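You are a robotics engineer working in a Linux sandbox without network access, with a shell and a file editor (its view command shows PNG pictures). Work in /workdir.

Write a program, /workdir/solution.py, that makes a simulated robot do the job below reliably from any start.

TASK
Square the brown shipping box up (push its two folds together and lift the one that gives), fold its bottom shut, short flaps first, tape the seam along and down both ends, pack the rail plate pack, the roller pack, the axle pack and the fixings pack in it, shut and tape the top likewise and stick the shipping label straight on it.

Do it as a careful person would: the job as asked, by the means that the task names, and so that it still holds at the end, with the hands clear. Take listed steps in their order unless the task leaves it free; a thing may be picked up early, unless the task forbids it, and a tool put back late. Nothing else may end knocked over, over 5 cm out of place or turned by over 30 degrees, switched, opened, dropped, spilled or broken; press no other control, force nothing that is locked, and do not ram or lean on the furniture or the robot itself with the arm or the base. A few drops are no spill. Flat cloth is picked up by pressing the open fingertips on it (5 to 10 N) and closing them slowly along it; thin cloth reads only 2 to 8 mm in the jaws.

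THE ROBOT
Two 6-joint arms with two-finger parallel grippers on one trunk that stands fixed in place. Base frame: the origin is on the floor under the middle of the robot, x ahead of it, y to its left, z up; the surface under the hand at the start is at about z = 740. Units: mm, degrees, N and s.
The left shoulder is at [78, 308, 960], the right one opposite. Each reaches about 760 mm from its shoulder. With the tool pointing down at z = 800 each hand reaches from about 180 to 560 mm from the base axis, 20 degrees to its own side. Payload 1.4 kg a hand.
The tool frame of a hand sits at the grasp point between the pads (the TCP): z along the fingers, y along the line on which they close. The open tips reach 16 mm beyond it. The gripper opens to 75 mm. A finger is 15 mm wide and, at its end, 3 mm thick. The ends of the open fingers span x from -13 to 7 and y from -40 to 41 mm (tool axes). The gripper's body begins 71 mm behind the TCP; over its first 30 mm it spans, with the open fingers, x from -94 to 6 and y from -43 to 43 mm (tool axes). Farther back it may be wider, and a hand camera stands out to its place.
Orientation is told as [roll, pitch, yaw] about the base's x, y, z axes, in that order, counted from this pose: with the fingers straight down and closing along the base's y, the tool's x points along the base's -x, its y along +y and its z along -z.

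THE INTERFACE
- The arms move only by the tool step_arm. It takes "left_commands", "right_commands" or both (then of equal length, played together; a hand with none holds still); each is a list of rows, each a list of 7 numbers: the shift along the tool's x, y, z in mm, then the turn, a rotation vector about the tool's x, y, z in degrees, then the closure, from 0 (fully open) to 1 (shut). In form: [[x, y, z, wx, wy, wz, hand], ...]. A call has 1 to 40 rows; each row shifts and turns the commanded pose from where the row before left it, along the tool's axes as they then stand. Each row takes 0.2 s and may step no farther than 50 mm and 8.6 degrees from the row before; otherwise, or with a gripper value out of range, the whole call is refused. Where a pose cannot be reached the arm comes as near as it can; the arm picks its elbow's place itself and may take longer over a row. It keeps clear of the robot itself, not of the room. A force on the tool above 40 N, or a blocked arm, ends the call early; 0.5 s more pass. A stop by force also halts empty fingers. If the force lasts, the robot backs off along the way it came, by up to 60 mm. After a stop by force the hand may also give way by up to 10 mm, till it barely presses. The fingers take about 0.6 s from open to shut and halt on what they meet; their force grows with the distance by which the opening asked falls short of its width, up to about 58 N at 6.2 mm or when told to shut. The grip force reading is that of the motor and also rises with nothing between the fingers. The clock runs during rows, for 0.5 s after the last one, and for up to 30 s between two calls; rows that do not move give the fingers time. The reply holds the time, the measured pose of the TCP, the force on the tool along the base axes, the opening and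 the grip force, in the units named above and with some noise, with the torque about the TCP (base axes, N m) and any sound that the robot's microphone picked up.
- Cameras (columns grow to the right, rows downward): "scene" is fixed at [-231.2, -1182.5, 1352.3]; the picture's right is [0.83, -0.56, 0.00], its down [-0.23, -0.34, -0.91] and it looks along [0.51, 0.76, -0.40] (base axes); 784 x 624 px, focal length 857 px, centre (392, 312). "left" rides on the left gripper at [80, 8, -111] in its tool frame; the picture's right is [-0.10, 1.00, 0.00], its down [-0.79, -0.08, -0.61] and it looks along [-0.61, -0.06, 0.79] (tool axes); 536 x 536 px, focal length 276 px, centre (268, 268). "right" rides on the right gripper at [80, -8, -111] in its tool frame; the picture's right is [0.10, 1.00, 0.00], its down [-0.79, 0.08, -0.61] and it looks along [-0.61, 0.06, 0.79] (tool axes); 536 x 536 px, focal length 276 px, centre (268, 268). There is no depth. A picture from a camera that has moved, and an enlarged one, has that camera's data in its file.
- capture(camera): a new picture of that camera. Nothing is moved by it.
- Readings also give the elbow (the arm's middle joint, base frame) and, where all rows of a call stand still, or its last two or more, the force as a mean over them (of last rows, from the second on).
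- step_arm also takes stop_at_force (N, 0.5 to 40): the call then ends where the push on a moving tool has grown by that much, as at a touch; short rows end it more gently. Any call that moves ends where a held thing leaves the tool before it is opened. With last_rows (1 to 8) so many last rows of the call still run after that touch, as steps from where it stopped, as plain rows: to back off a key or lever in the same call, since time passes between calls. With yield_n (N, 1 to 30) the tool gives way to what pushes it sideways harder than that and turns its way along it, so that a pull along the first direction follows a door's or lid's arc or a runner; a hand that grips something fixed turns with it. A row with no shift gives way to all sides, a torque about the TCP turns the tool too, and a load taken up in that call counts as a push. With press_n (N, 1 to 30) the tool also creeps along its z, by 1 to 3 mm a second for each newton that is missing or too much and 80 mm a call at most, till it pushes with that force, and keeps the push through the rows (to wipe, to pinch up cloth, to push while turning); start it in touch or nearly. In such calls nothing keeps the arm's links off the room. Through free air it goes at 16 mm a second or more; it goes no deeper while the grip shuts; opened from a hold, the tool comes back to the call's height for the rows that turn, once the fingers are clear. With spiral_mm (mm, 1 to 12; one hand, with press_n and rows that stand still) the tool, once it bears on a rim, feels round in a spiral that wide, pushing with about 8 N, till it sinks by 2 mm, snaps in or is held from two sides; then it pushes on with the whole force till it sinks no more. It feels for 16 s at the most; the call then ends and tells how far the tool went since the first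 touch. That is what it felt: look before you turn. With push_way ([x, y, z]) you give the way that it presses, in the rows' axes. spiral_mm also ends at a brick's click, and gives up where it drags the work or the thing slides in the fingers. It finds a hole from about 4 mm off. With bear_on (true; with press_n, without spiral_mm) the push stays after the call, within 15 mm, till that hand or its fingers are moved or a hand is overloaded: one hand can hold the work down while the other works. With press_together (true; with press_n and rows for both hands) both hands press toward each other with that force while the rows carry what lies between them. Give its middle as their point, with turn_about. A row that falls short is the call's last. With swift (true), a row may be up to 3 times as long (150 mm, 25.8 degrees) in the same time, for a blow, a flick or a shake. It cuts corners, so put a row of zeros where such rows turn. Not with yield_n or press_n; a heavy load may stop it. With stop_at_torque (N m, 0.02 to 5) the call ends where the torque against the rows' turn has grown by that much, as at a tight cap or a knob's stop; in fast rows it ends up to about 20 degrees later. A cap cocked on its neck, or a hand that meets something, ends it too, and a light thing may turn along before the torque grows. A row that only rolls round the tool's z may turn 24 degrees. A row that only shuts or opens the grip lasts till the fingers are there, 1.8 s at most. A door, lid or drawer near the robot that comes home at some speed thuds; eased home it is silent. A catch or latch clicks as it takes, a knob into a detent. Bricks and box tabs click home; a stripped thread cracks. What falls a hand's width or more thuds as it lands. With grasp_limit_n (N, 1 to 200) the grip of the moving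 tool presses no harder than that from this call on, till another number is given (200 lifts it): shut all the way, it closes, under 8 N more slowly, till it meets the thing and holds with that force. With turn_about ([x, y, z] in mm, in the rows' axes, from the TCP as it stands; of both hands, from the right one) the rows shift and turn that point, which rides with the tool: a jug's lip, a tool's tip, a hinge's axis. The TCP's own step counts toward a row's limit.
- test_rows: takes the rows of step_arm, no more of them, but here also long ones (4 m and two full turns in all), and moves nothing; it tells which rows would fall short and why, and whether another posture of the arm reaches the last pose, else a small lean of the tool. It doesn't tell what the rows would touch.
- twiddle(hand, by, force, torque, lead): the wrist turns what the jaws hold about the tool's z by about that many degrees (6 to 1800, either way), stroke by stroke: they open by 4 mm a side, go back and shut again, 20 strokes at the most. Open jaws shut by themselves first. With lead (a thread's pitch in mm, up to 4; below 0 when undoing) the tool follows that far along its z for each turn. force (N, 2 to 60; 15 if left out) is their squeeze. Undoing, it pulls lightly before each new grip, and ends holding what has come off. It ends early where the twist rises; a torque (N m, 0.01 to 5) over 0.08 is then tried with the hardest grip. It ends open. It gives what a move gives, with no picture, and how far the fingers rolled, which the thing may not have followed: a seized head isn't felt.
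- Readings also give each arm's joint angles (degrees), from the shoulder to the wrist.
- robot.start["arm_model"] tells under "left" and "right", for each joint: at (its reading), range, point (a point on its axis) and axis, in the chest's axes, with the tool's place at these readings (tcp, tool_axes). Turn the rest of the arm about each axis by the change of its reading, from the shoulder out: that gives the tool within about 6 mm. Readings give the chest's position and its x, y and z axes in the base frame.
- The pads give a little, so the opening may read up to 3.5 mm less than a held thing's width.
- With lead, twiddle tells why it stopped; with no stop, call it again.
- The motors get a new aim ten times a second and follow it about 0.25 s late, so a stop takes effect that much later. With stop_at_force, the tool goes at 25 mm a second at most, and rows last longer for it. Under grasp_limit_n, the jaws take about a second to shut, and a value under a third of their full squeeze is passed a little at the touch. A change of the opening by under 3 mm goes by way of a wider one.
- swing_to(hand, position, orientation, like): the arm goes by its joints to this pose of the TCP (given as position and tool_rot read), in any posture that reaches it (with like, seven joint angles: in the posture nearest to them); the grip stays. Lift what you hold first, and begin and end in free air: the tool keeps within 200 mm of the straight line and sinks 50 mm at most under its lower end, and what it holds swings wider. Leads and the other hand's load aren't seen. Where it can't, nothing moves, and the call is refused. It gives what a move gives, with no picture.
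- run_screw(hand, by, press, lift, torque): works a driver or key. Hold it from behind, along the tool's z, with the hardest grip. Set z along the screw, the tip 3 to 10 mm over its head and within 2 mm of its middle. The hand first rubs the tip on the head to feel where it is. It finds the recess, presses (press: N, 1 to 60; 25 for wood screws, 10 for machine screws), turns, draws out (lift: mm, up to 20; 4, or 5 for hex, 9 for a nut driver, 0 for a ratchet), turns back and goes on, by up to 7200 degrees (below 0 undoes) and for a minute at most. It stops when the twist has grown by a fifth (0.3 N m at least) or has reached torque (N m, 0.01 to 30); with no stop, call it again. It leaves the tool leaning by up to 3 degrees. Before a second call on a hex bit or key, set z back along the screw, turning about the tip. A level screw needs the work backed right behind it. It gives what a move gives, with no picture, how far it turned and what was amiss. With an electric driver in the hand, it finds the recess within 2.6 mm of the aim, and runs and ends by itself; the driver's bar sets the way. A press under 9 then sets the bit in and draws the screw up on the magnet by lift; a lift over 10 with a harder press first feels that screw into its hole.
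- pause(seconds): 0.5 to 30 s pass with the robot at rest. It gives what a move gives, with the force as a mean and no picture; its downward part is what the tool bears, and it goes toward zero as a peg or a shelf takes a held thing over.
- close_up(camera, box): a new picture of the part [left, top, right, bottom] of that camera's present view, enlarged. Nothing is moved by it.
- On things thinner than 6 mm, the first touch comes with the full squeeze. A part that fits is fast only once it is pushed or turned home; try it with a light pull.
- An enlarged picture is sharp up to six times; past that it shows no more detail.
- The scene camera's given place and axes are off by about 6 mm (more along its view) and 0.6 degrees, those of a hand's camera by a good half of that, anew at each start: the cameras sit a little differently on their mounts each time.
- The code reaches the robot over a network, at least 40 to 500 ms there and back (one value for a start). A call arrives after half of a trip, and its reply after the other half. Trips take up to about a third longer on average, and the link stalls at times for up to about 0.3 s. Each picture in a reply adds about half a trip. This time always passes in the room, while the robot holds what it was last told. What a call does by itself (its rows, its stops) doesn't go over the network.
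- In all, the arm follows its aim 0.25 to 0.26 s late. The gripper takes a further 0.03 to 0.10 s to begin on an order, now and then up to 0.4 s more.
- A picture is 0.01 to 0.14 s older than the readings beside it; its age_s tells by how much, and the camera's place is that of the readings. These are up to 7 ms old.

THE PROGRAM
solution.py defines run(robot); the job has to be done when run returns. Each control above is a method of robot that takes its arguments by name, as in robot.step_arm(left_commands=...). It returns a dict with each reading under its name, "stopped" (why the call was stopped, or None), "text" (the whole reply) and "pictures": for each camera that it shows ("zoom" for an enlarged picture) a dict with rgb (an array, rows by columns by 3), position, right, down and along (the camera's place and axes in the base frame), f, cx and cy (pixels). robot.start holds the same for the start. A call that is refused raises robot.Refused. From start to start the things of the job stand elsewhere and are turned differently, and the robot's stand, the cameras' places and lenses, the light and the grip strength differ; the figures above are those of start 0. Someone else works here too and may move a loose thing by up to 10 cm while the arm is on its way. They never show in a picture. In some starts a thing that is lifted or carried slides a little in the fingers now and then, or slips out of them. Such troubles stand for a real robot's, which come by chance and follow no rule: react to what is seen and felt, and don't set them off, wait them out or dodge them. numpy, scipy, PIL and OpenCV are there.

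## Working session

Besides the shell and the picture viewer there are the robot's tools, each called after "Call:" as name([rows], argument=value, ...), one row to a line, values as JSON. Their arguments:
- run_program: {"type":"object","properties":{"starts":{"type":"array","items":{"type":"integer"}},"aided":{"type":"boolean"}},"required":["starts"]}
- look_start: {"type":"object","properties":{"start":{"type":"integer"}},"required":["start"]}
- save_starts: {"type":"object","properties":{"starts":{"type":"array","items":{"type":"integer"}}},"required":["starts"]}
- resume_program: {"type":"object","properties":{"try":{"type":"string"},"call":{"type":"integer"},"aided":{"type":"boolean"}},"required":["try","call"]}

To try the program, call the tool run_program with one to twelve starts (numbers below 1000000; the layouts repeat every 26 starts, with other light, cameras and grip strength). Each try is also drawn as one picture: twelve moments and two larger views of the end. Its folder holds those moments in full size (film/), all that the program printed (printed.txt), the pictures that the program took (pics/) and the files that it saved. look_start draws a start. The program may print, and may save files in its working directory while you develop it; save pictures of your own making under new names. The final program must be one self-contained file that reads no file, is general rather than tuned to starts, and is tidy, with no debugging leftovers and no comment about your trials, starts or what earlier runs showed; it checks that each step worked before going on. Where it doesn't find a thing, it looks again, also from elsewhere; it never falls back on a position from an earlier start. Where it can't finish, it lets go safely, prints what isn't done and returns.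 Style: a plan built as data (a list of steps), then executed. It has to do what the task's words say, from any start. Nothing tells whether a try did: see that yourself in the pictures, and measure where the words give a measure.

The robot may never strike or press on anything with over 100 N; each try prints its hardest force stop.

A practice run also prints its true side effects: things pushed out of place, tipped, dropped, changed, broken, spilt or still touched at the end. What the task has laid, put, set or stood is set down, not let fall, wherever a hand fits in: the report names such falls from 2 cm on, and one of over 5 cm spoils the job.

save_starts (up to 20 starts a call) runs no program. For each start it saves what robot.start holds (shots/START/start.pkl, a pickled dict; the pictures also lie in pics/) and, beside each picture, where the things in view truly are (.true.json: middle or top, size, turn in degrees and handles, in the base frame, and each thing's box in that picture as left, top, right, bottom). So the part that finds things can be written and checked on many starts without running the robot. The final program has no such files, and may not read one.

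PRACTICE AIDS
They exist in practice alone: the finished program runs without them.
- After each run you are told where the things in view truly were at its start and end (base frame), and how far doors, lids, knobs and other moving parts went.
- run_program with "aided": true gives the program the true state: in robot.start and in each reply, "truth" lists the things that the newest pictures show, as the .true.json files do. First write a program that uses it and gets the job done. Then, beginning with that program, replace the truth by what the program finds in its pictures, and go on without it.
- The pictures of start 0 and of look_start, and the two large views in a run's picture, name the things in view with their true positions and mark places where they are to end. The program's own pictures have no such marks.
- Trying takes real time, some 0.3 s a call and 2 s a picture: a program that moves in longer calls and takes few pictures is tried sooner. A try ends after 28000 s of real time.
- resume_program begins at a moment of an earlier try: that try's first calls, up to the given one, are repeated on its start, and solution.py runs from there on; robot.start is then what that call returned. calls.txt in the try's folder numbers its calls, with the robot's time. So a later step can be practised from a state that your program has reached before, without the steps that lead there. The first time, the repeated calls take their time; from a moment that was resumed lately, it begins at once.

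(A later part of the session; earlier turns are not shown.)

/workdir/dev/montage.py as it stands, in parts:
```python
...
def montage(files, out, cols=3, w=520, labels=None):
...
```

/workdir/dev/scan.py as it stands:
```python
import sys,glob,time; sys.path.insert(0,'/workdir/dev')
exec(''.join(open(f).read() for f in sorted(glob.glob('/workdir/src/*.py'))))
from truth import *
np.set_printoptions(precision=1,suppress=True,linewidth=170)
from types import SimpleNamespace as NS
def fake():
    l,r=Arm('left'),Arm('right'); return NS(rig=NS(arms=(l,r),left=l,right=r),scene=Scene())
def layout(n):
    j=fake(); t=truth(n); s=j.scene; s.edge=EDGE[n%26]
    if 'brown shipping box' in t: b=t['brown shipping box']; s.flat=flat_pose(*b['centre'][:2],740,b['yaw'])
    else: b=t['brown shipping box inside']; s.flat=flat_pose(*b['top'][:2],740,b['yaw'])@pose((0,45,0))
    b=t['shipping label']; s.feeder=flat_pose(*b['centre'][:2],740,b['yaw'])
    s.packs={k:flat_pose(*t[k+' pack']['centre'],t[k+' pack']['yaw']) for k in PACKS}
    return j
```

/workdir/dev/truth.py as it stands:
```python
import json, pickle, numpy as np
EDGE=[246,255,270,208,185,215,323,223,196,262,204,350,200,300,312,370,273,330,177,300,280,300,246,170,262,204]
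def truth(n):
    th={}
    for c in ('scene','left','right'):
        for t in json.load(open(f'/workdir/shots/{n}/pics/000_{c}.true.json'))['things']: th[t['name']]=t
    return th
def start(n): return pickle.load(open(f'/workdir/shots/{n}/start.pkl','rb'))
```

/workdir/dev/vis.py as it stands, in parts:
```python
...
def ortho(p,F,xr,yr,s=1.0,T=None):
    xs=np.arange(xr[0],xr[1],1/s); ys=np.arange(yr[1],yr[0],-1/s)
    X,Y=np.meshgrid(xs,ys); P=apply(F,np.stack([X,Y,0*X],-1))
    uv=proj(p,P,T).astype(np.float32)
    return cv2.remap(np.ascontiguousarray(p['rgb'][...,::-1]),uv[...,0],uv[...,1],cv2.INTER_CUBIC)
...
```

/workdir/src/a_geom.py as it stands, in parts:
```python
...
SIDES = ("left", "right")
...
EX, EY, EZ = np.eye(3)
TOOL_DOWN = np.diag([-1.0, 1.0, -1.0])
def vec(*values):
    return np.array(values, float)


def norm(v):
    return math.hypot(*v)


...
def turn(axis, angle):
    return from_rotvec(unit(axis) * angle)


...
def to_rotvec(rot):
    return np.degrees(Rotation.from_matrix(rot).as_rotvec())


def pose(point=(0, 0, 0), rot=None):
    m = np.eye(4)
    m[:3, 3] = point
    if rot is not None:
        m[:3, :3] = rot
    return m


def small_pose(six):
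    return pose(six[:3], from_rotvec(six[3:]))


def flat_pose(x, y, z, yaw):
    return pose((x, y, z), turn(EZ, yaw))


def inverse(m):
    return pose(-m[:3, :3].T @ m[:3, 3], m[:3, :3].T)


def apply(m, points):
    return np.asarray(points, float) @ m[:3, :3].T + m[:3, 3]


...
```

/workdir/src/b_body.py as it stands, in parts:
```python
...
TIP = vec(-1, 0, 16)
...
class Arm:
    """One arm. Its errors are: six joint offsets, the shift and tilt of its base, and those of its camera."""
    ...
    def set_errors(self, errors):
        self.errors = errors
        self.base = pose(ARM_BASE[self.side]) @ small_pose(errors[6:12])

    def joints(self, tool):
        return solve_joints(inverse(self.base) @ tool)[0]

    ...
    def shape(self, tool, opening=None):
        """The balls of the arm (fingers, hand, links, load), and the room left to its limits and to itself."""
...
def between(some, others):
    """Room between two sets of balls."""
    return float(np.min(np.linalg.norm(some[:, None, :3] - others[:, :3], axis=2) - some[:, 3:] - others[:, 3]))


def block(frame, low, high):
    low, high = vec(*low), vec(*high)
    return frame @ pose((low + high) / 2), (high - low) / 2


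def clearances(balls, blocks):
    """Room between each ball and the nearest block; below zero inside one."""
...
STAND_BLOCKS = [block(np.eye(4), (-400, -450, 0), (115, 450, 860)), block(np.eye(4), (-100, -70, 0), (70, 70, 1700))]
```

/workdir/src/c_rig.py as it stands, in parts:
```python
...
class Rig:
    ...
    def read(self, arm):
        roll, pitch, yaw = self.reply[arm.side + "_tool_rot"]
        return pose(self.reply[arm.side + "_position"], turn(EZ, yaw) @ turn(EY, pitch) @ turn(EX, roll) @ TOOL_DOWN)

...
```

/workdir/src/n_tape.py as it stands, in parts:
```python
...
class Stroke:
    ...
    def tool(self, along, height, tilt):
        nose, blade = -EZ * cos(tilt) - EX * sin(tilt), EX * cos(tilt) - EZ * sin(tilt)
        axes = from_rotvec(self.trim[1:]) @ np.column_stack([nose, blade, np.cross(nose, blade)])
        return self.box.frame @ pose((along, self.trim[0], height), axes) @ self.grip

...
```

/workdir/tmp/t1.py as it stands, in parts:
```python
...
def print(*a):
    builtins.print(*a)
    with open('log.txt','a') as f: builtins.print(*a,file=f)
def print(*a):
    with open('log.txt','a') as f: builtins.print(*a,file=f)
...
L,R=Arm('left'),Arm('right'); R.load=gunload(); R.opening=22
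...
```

View /workdir/tmp/m1.png

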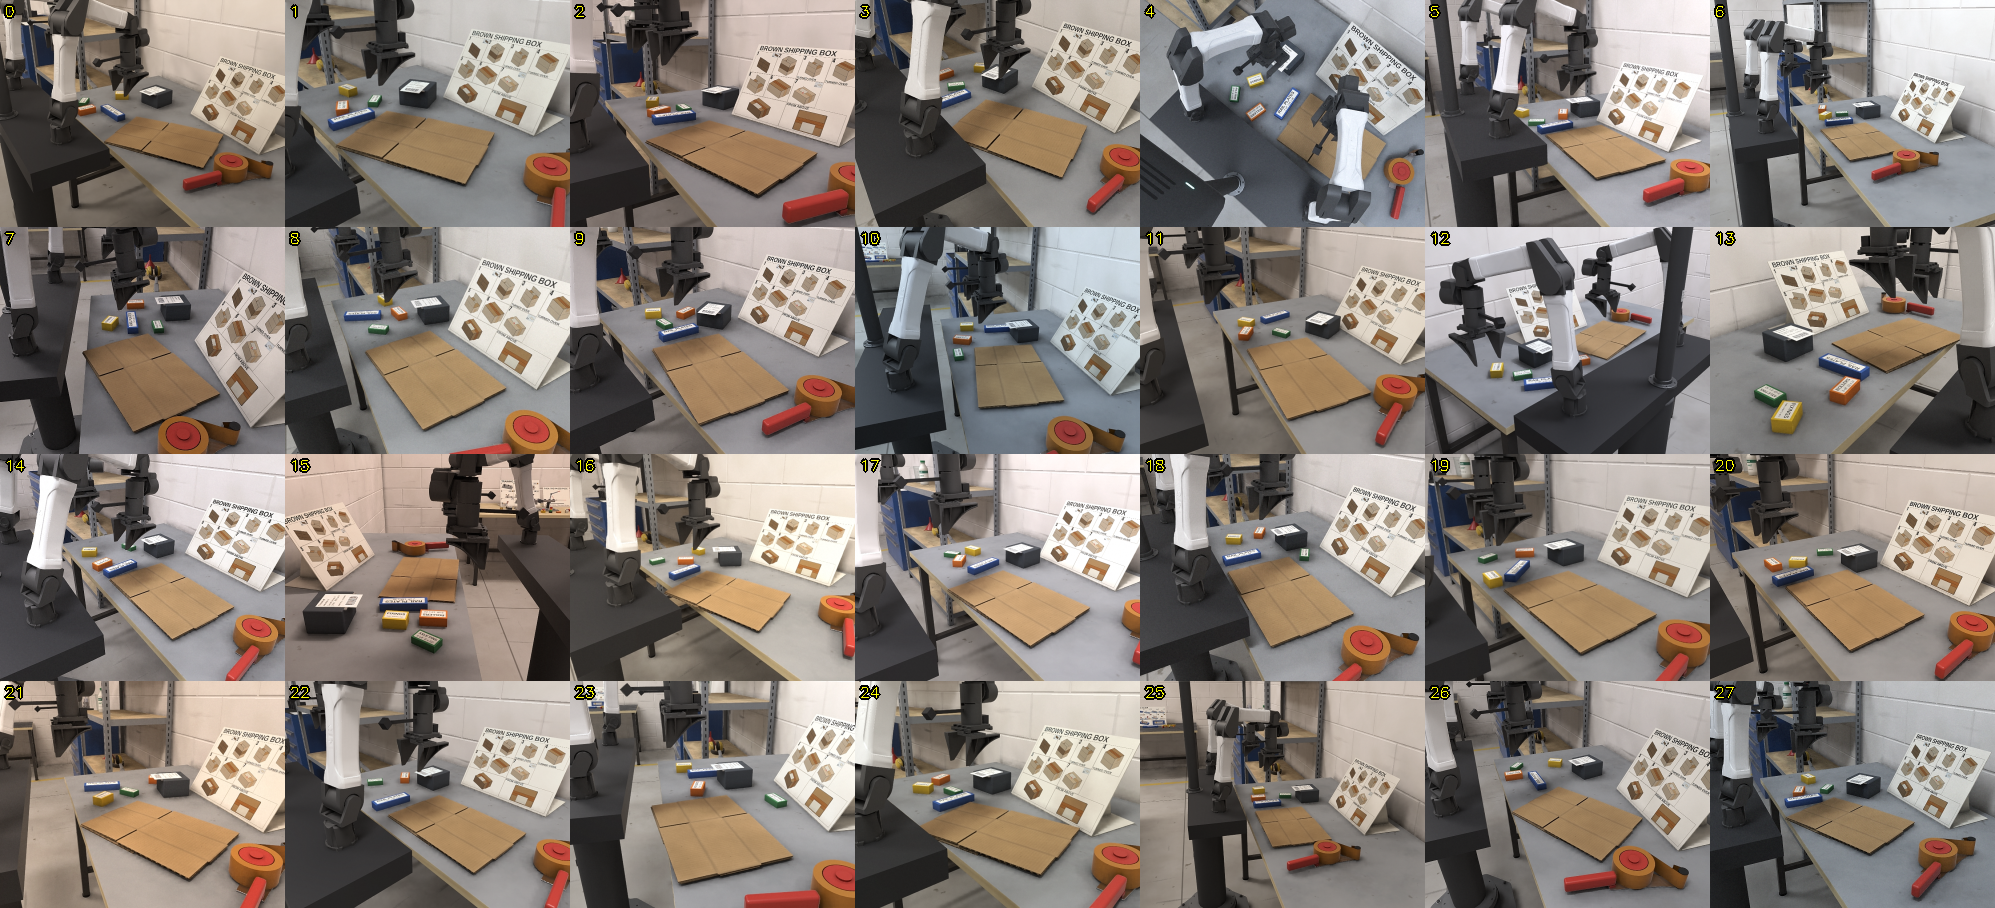

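```bash
cd /workdir; cat > tmp/t.py <<'E'
import sys; sys.path.insert(0,'dev')
from vis import *
ims=[]
for n in range(26):
    p=pickle.load(open(f'shots/{n}/start.pkl','rb'))['pictures']['scene']
    F=flat_pose(0,0,740,-90); xr=(-650,850); yr=(100,1000); s=.26
    im=ortho(p,F,xr,yr,s)
    for x in range(200,1000,200): cv2.line(im,(0,int((1000-x)*s)),(400,int((1000-x)*s)),(255,255,0),1)
    for y in (400,0,-400): cv2.line(im,(int((650-y)*s),0),(int((650-y)*s),400),(255,255,0),1)
    ims.append(im)
montage(ims[:25],'tmp/m1.png',5,390,[str(n) for n in range(25)])
E
python3 tmp/t.py; cat tmp/c1.py | head -60; cat tmp/c7.py
```

```text
import sys; sys.path.insert(0,'/workdir/dev')
from vis import *
from scipy.ndimage import map_coordinates
def outline(d):
    L0,L1,c,h,w,sl=vec(-121,290,3.6,48,135.7,3)+d
    half=[(L0,0),(L0,-h),(L0+c,-h),(L0+c,-w),(50-sl,-w),(50-sl,-h-8),(50+sl,-h-8),(50+sl,-w),(L1-c,-w),(L1-c,-h),(L1,-h),(L1,0)]
    P=np.array(half+[(u,-v) for u,v in half[-2:0:-1]])
    return np.column_stack([P,np.interp(P[:,0],[-120,50],[747,753.5])])
O0=outline(np.zeros(6)); IDX=[]
for i in range(len(O0)):
    n=int(norm(O0[(i+1)%len(O0)]-O0[i])/10); IDX+=[(i,(k+.5)/n) for k in range(n)]
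II=np.array([i for i,t in IDX]); TT=np.array([t for i,t in IDX])[:,None]
def samples(B,d=np.zeros(6)):
    O=apply(B,outline(d)); a=O[II]; b=O[(II+1)%len(O)]
    return a+(b-a)*TT,(b-a)/np.linalg.norm(b-a,axis=1)[:,None]
def readpose(r,s):
    a,b,c=r[s+'_tool_rot']; return pose(r[s+'_position'],turn(EZ,c)@turn(EY,b)@turn(EX,a)@TOOL_DOWN)
def match(p,T,pts,tan,rng):
    im=p['rgb'].astype(np.float32); br=im[...,0]-im[...,2]
    own=np.zeros(br.shape,np.uint8); cv2.fillPoly(own,[np.array([(268,222),(190,320),(180,360),(105,380),(105,535),(431,535),(431,380),(356,360),(346,320)])],1); br[own>0]=np.nan
    uv=proj(p,pts,T); t=proj(p,pts+tan,T)-uv; t/=np.linalg.norm(t,axis=1)[:,None]; n=np.column_stack([-t[:,1],t[:,0]])
    s=np.arange(-rng,rng+.01,.125 if rng<4 else .5); S=uv[:,None]+s[None,:,None]*n[:,None]
    f=lambda d: map_coordinates(br,[S[...,1]+d*n[:,None,1],S[...,0]+d*n[:,None,0]],order=1,cval=np.nan)
    g=np.nan_to_num(f(-1)+f(-.5)-f(.5)-f(1)); k=g.argmax(1); ok=(g.max(1)>20)&(apply(inverse(T),pts)[:,2]>50)&(k>0)&(k<len(s)-1)
    if rng<4:
        w=np.maximum(g-.5*g.max(1)[:,None],0)*(abs(s[None]-s[k][:,None])<1.6)+1e-9; tgt=uv+n*((w*s).sum(1)/w.sum(1))[:,None]
    else: tgt=S[np.arange(len(k)),k]
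    return tgt,n,ok
def fit(p,B):
    pts,tan=samples(B); T0=campose(p); x=np.zeros(6)
    T=lambda x: pose(T0[:3,3]+x[:3],from_rotvec(x[3:])@T0[:3,:3])
    for rng in (35,25,15,8,4,3,3):
        tgt,n,ok=match(p,T(x),pts,tan,rng)
        r=least_squares(lambda x: np.r_[((proj(p,pts,T(x))-tgt)*n).sum(1)[ok],x[:3]/(30 if rng<10 else 1),x[3:]/8],x,loss='cauchy',f_scale=max(.4,rng/8)); x=r.x
    return x,T(x),np.median(abs(r.fun)),(tgt,n,ok)
if __name__=='__main__':
  out={}
  for st in (2,12,15):
    B=flat_of(truth_of(st)); B[2,3]=0; out[st]=[]; line=''
    for f in sorted(glob.glob(f'/workdir/runs/031_start{st}/snap*.pkl')):
        p=pickle.load(open(f,'rb')); x,T,e,m=fit(p,B); p['T']=T; p['m']=m; p['e']=e
        line+=' %s%d/%.2f/%.1f'%(p['cam'][0],m[2].sum(),e,norm(x[3:])); out[st].append(p)
    print(st,line)
  pickle.dump(out,open('/workdir/tmp/cal.pkl','wb'))
import pickle,numpy as np
exec(open('/workdir/src/a_geom.py').read()+open('/workdir/src/b_body.py').read())
D=pickle.load(open('/workdir/tmp/cal2.pkl','rb'))
def delta(A,B): return np.r_[A[:3,3]-B[:3,3],to_rotvec(A[:3,:3]@B[:3,:3].T)]
S=vec(.7,.7,.7,3,3,3,15,6,6,.6,.7,1e-3,2.5,2.5,5,.35,.35,.25)
M,B,V=D[2]
for s in SIDES:
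    a=Arm(s); W=[(p,np.linalg.cholesky(np.linalg.inv(p['C']+np.diag([1]*3+[.1]*3)**2)).T) for p in V if p['cam']==s]
    def f(x):
        a.set_errors(x); return np.concatenate([w@delta(a.true_pose(chain(pose(ARM_BASE[s]),p['q'])[0])@M[s]@small_pose(x[12:]),p['T']) for p,w in W]+[x/S])
    r=least_squares(f,np.zeros(18),x_scale=S*10); print("'%s':vec(%s),"%(s,','.join('%.2f'%v for v in r.x)),end='')
```

View /workdir/tmp/m1.png

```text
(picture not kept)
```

```bash
cd /workdir
cat > tmp/t.py <<'E'
import sys,json,pickle,cv2,glob,numpy as np
np.set_printoptions(precision=2,suppress=True,linewidth=170)
S={}
G=[]
for n in range(28):
  st=pickle.load(open(f'shots/{n}/start.pkl','rb'))
  for c in ('scene','left','right'):
    im=cv2.GaussianBlur(st['pictures'][c]['rgb'].astype(np.float32),(0,0),.7)
    sat=1-im.min(2)/(im.max(2)+1); v=im.mean(2); m=(sat<.3)&(v>70)&(v<235); g=np.median(im[m]/v[m][:,None],0); G.append(g); im/=g
    hsv=cv2.cvtColor(im/255,cv2.COLOR_RGB2HSV)
    for t in json.load(open(f'shots/{n}/pics/000_{c}.true.json'))['things']:
        if 'pack' in t['name'] or 'back wall' in t['name']:
            l,tp,r,b=[int(x) for x in t['box']]; h=hsv[max(tp,0):b,max(l,0):r].reshape(-1,3)
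            ref={'rail':220,'roll':20,'axle':135,'fixi':47,'brow':33}[t['name'][:4]]
            h=h[(h[:,1]>.3)&(h[:,2]>.12)&(abs(h[:,0]-ref)<25)]
            if len(h)>60: S.setdefault(t['name'][:4],[]).append(np.percentile(h,[25,50,75],axis=0).T.ravel())
for k,v in S.items(): print(k,len(v),'\n',np.percentile(v,[3,50,97],axis=0))
print(np.percentile(G,[0,50,100],axis=0))
p=st['pictures']['left']; print({k:v for k,v in p.items() if k!='rgb'})
for f in glob.glob('runs/0[34]*/snap*.pkl'):
    d=pickle.load(open(f,'rb')); t=d['truth']; t=t.get('things',t) if isinstance(t,dict) else t
    q=[x for x in t or [] if 'leaflet' in x['name']]
    if q: print(q); break
d=pickle.load(open('runs/055_start2/snap006.pkl','rb')); print({k:v for k,v in d.items() if k not in('rgb','truth','read')},d['rgb'].shape)
E
python3 tmp/t.py; ls runs/055_start2/pics | head -5
```

```text
024_left.json
024_left.png
030_right.json
030_right.png
032_right.jsonTraceback (most recent call last):
  File "/workdir/tmp/t.py", line 13, in <module>
    l,tp,r,b=[int(x) for x in t['box']]; h=hsv[max(tp,0):b,max(l,0):r].reshape(-1,3)
                              ~^^^^^^^
KeyError: 'box'
```

```bash
cd /workdir; head -c 500 shots/0/pics/000_scene.true.json | tr -d ' \n'; echo; k=$(python3 -c "
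import json; t=json.load(open('shots/0/pics/000_scene.true.json'))['things'][0]; print([k for k in t if 'box' in k or 'px' in k or 'pict' in k][0])"); sed -i "s/t\['box'\]/t['$k']/" tmp/t.py; python3 tmp/t.py
```

```text
{"time_s":0.0,"things":[{"name":"railplatepack","centre":[416.0,10.0,754.0],"size":[155.0,43.0,28.0],"yaw":92.0,"tilt":0,"foot_top_z":[740.0,768.0],"box":[276,286,345,336]},{"name":"brownshippingboxinside","top":[393.0,-265.0,828.0],"size":[228.0,158.0],"yaw":-62.0},{"name":"rollerpack","centre":[324.0,101.0,755.0],"size":[82.0,44.0,30.0],"yaw":178.0,"tilt":0,"foot_top_z":[740.0,770.0],"box":[214,286,265,320]},{"name":"axlepack",Traceback (most recent call last):
  File "/workdir/tmp/t.py", line 13, in <module>
    l,tp,r,b=[int(x) for x in t['box']]; h=hsv[max(tp,0):b,max(l,0):r].reshape(-1,3)
                              ~^^^^^^^
KeyError: 'box'
```

```bash
cd /workdir; sed -i "s/if 'pack' in t\['name'\] or 'back wall' in t\['name'\]:/if 'box' in t and ('pack' in t['name'] or 'back wall' in t['name']):/" tmp/t.py; python3 tmp/t.py
```

```text
rail 80 
 [[220.89 221.59 222.07   0.43   0.52   0.56   0.21   0.25   0.3 ]
 [221.76 222.39 223.05   0.52   0.57   0.6    0.3    0.39   0.53]
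 [222.51 223.35 224.57   0.58   0.61   0.62   0.49   0.62   0.75]]
roll 79 
 [[20.95 22.43 22.91  0.47  0.62  0.7   0.31  0.37  0.42]
 [22.29 23.23 24.11  0.56  0.73  0.76  0.44  0.52  0.7 ]
 [23.43 24.4  26.82  0.7   0.78  0.8   0.62  0.73  0.87]]
axle 71 
 [[124.28 126.81 129.25   0.36   0.39   0.42   0.17   0.19   0.24]
 [132.75 134.15 135.17   0.4    0.43   0.45   0.26   0.29   0.37]
 [136.57 137.42 138.6    0.43   0.45   0.47   0.36   0.47   0.58]]
fixi 70 
 [[43.96 44.58 45.2   0.47  0.62  0.71  0.33  0.37  0.42]
 [45.21 45.91 46.89  0.59  0.72  0.74  0.46  0.54  0.64]
 [46.39 47.17 54.53  0.69  0.76  0.77  0.6   0.76  0.93]]
brow 64 
 [[32.28 32.76 33.21  0.37  0.38  0.38  0.52  0.53  0.55]
 [33.87 34.33 34.69  0.39  0.4   0.4   0.64  0.65  0.67]
 [34.83 35.13 35.4   0.42  0.43  0.43  0.77  0.78  0.8 ]]
[[0.93 0.98 0.86]
 [1.03 1.   0.97]
 [1.16 1.01 1.07]]
{'position': array([ 192.5,  458.5, 1066.9]), 'right': array([0.1 , 0.99, 0.01]), 'down': array([ 0.79, -0.09,  0.6 ]), 'along': array([ 0.6 , -0.05, -0.8 ]), 'f': 276.5, 'cx': 268.0, 'cy': 268.0, 'age_s': 0.026}
[{'name': 'leaflet', 'centre': [785.0, -156.0, 873.0], 'size': [420.0, 193.0, 265.0], 'yaw': -77.0, 'tilt': 0, 'foot_top_z': [740.0, 1005.0]}]
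{'position': array([  34.1, -847.2, 1077. ]), 'right': array([ 0.86, -0.51,  0.  ]), 'down': array([-0.15, -0.24, -0.96]), 'along': array([ 0.49,  0.82, -0.28]), 'f': 2198.9, 'cx': 509.2, 'cy': 141.2, 'age_s': 0.1, 'cam': 'scene', 'tag': ''} (624, 784, 3)
```

```bash
cd /workdir; cat > tmp/looks.py <<'E'
exec(open('/workdir/dev/scan.py').read())
S=vec(.7,.7,.7,3,3,3,15,6,6,.6,.7,1e-3,2.5,2.5,5,.35,.35,.25)
def delta(A,B): return np.r_[A[:3,3]-B[:3,3],to_rotvec(A[:3,:3]@B[:3,:3].T)]
def mount(A):
    R=np.column_stack([(.1*A.outward,1,0),(-.79,.08*A.outward,-.61),(-.61,.06*A.outward,.79)]); u,_,v=np.linalg.svd(R); return pose((80,-8*A.outward,-111),u@v)
def jac(A,q,M):
    def f(x):
        A.set_errors(x); T=A.tool(q+x[:6]); return T@M@small_pose(x[12:]) if M is not None else T@pose(TIP)
    T0=f(np.zeros(18)); J=np.column_stack([delta(f(np.eye(18)[i]*S[i]*.1),T0)*10 for i in range(18)]); A.set_errors(np.zeros(18)); return J
flats=[layout(n).scene.flat for n in range(26)]
P=np.array([(u,v,10) for u in (-120,-20,85,190,290) for v in (-135,135)]+[(u,v,10) for u in (-120,290) for v in (-60,0,60)],float)
PW=np.array([apply(F,P) for F in flats])
def seen(C):
    c=apply(inverse(C),PW); u,v=(c[...,k]/c[...,2]*276+268 for k in (0,1))
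    ok=(u>10)&(u<526)&(v>10)&(v<526)&~((v>215)&(abs(u-268)<np.interp(v,(215,330,360),(10,95,175))))
    return ok.mean(1)*(c[...,2].min(1)>40)
bl=STAND_BLOCKS+[block(np.eye(4),(130,-1500,0),(1500,1500,835)),block(np.eye(4),(610,-1500,0),(1500,1500,1020)),block(np.eye(4),(-500,530,0),(1500,1500,2000))]
rng=np.random.default_rng(0)
for k,side in enumerate(SIDES):
    A=Arm(side); M=mount(A); O=Arm(SIDES[1-k]); ob=O.shape(O.tool(vec(-8*O.outward,5,70,80,0,0)))[0]
    W=[]
    for r in ('046','048','050','052','054'):
        for l in open(f'/workdir/runs/{r}_start2/rigstate.txt'):
            q=A.joints(np.array(eval(l)[1][k][1][1]))
            if all(abs(q-w).max()>15 for w in W): W.append(q)
    Q=sum((lambda J:J.T@J)(jac(A,q,None)*vec(1,1,1,*[1 if k==0 else 2.5]*3)[:,None]) for q in W)/len(W)
    C=[]
    while len(C)<900:
        q=rng.uniform((-70,-30,30,-60,-70,-105),(70,60,150,80,70,105)); T=A.tool(q)
        v=seen(T@M)
        if np.percentile(v,15)<.6 or norm((T@M)[:3,3]-(450,-240,750))>640: continue
        b,sp=A.shape(T,0)
        if sp<8 or clearances(b,bl).min()<25 or between(b,ob)<50: continue
        d=norm((T@M)[:3,3]-(450,-240,750)); e=(d/400)**2
        J=jac(A,q,M); r=(T@M)[:3,3]-(450,-240,750); L=np.vstack([-np.cross(np.eye(3),r).T*np.pi/180*-1,np.eye(3)])
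        cov=np.diag([1+.3*e*e]*3+[.01]*3)+L@L.T*(.1*e)**2
        C.append((q,J.T@np.linalg.inv(cov)@J,T))
    cost=lambda idx: np.trace(Q@np.linalg.inv(np.eye(18)+sum(C[i][1] for i in idx)))**.5
    for n in (4,6,8,12):
        idx=list(range(n))
        for it in range(3):
            for j in range(n): idx[j]=min(range(len(C)),key=lambda i:cost(idx[:j]+[i]+idx[j+1:]))
        print(side,len(W),n,round(cost(idx),2))
        if n==6:
            import itertools
            q0=vec(-8*A.outward,5,70,80,0,0); d=lambda a,b: np.max(abs(a-b)*(2,2,2,1,1,1))
            o=min(itertools.permutations(idx),key=lambda o:sum(d(a,b) for a,b in zip([q0]+[C[i][0] for i in o],[C[i][0] for i in o]+[q0])))
            for i in o: print('  ',tuple(int(v) for v in C[i][0].round()),C[i][2][:3,3].round())
E
time python3 tmp/looks.py; python3 - <<'E'
exec(open('/workdir/dev/scan.py').read())
for n in range(0,28,3):
    st=start(n); out=[]
    for s in SIDES:
        r,p,y=st[s+'_tool_rot']; T=pose(st[s+'_position'],turn(EZ,y)@turn(EY,p)@turn(EX,r)@TOOL_DOWN); P=st['pictures'][s]
        out+=[apply(inverse(T),P['position']),T[:3,:3].T@P['along']*100,P['f']]
    print(*out,st['chest position'],st['pictures']['scene']['rgb'].shape)
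E
```

```text
left 35 4 1.98
left 35 6 1.59
   (-52, 47, 55, 58, -10, -72) [ 332. -160.  925.]
   (-32, 25, 136, -57, -67, -65) [278. -37. 945.]
   (-49, -20, 148, -15, 14, 22) [335.  68. 973.]
   (-26, 28, 129, -53, -37, 83) [501.  15. 928.]
   (-65, 25, 109, 19, 28, 95) [353. -50. 892.]
   (-30, 42, 52, 76, -39, 103) [451. -10. 970.]
left 35 8 1.38
left 35 12 1.15
right 49 4 2.1
right 49 6 1.64
   (-28, 41, 74, 80, 28, -53) [ 397. -423.  888.]
   (-69, -7, 147, -1, 65, -95) [ 295. -547.  934.]
   (-33, 26, 113, 53, 58, 98) [ 420. -335.  926.]
   (43, -16, 97, 79, -29, 102) [ 288. -149. 1087.]
   (56, -6, 147, 9, -51, 89) [ 310. -108.  885.]
   (51, 30, 97, 71, -46, -94) [ 391. -131.  939.]
right 49 8 1.46
right 49 12 1.27
[  80.6    7.8 -110.6] [-60.9  -5.9  79.1] 276.5 [  80.3   -7.9 -110.3] [-60.8   6.   79.2] 276.5 [0.2, -0.0, 960.1] (624, 784, 3)
[  80.4    8.8 -110.8] [-61.1  -5.9  79. ] 276.5 [  80.    -7.9 -110.5] [-61.    5.9  79. ] 276.5 [-0.1, 0.0, 960.0] (624, 784, 3)
[  79.8    8.  -110.7] [-60.9  -6.1  79.1] 276.5 [  80.5   -8.1 -110.1] [-60.8   5.9  79.2] 276.5 [-0.1, -0.1, 960.0] (624, 784, 3)
[  80.7    7.8 -111. ] [-61.   -6.1  79. ] 276.5 [  80.4   -7.6 -110.4] [-61.    5.9  79. ] 276.5 [-0.1, 0.1, 960.2] (624, 784, 3)
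[  80.8    8.4 -110.7] [-60.9  -6.   79.1] 276.5 [  80.2   -8.  -110.5] [-60.9   6.   79.1] 276.5 [0.1, -0.1, 960.2] (624, 784, 3)
[  79.7    7.8 -110.7] [-60.7  -5.9  79.2] 276.5 [  80.1   -7.6 -110.3] [-60.7   6.1  79.2] 276.5 [-0.0, 0.0, 960.0] (624, 784, 3)
[  80.4    8.3 -110.4] [-60.9  -5.9  79.1] 276.5 [  80.4   -8.1 -110.3] [-60.9   6.   79.1] 276.5 [0.0, -0.2, 960.0] (624, 784, 3)
[  80.1    8.3 -110.7] [-60.9  -6.   79.1] 276.5 [  80.3   -8.1 -110.6] [-60.9   5.9  79.1] 276.5 [0.0, 0.2, 960.1] (624, 784, 3)
[  75.2    7.4 -105. ] [-60.9  -5.9  79.1] 276.5 [  80.4   -8.1 -110.3] [-60.9   6.1  79.1] 276.5 [0.1, 0.1, 960.2] (624, 784, 3)
[  79.8    8.3 -110.7] [-61.   -5.9  79.1] 276.5 [  80.4   -8.1 -110.3] [-60.9   5.9  79.1] 276.5 [-0.0, -0.1, 960.2] (624, 784, 3)
real	0m55.179s
user	0m54.979s
sys	0m0.104s
```

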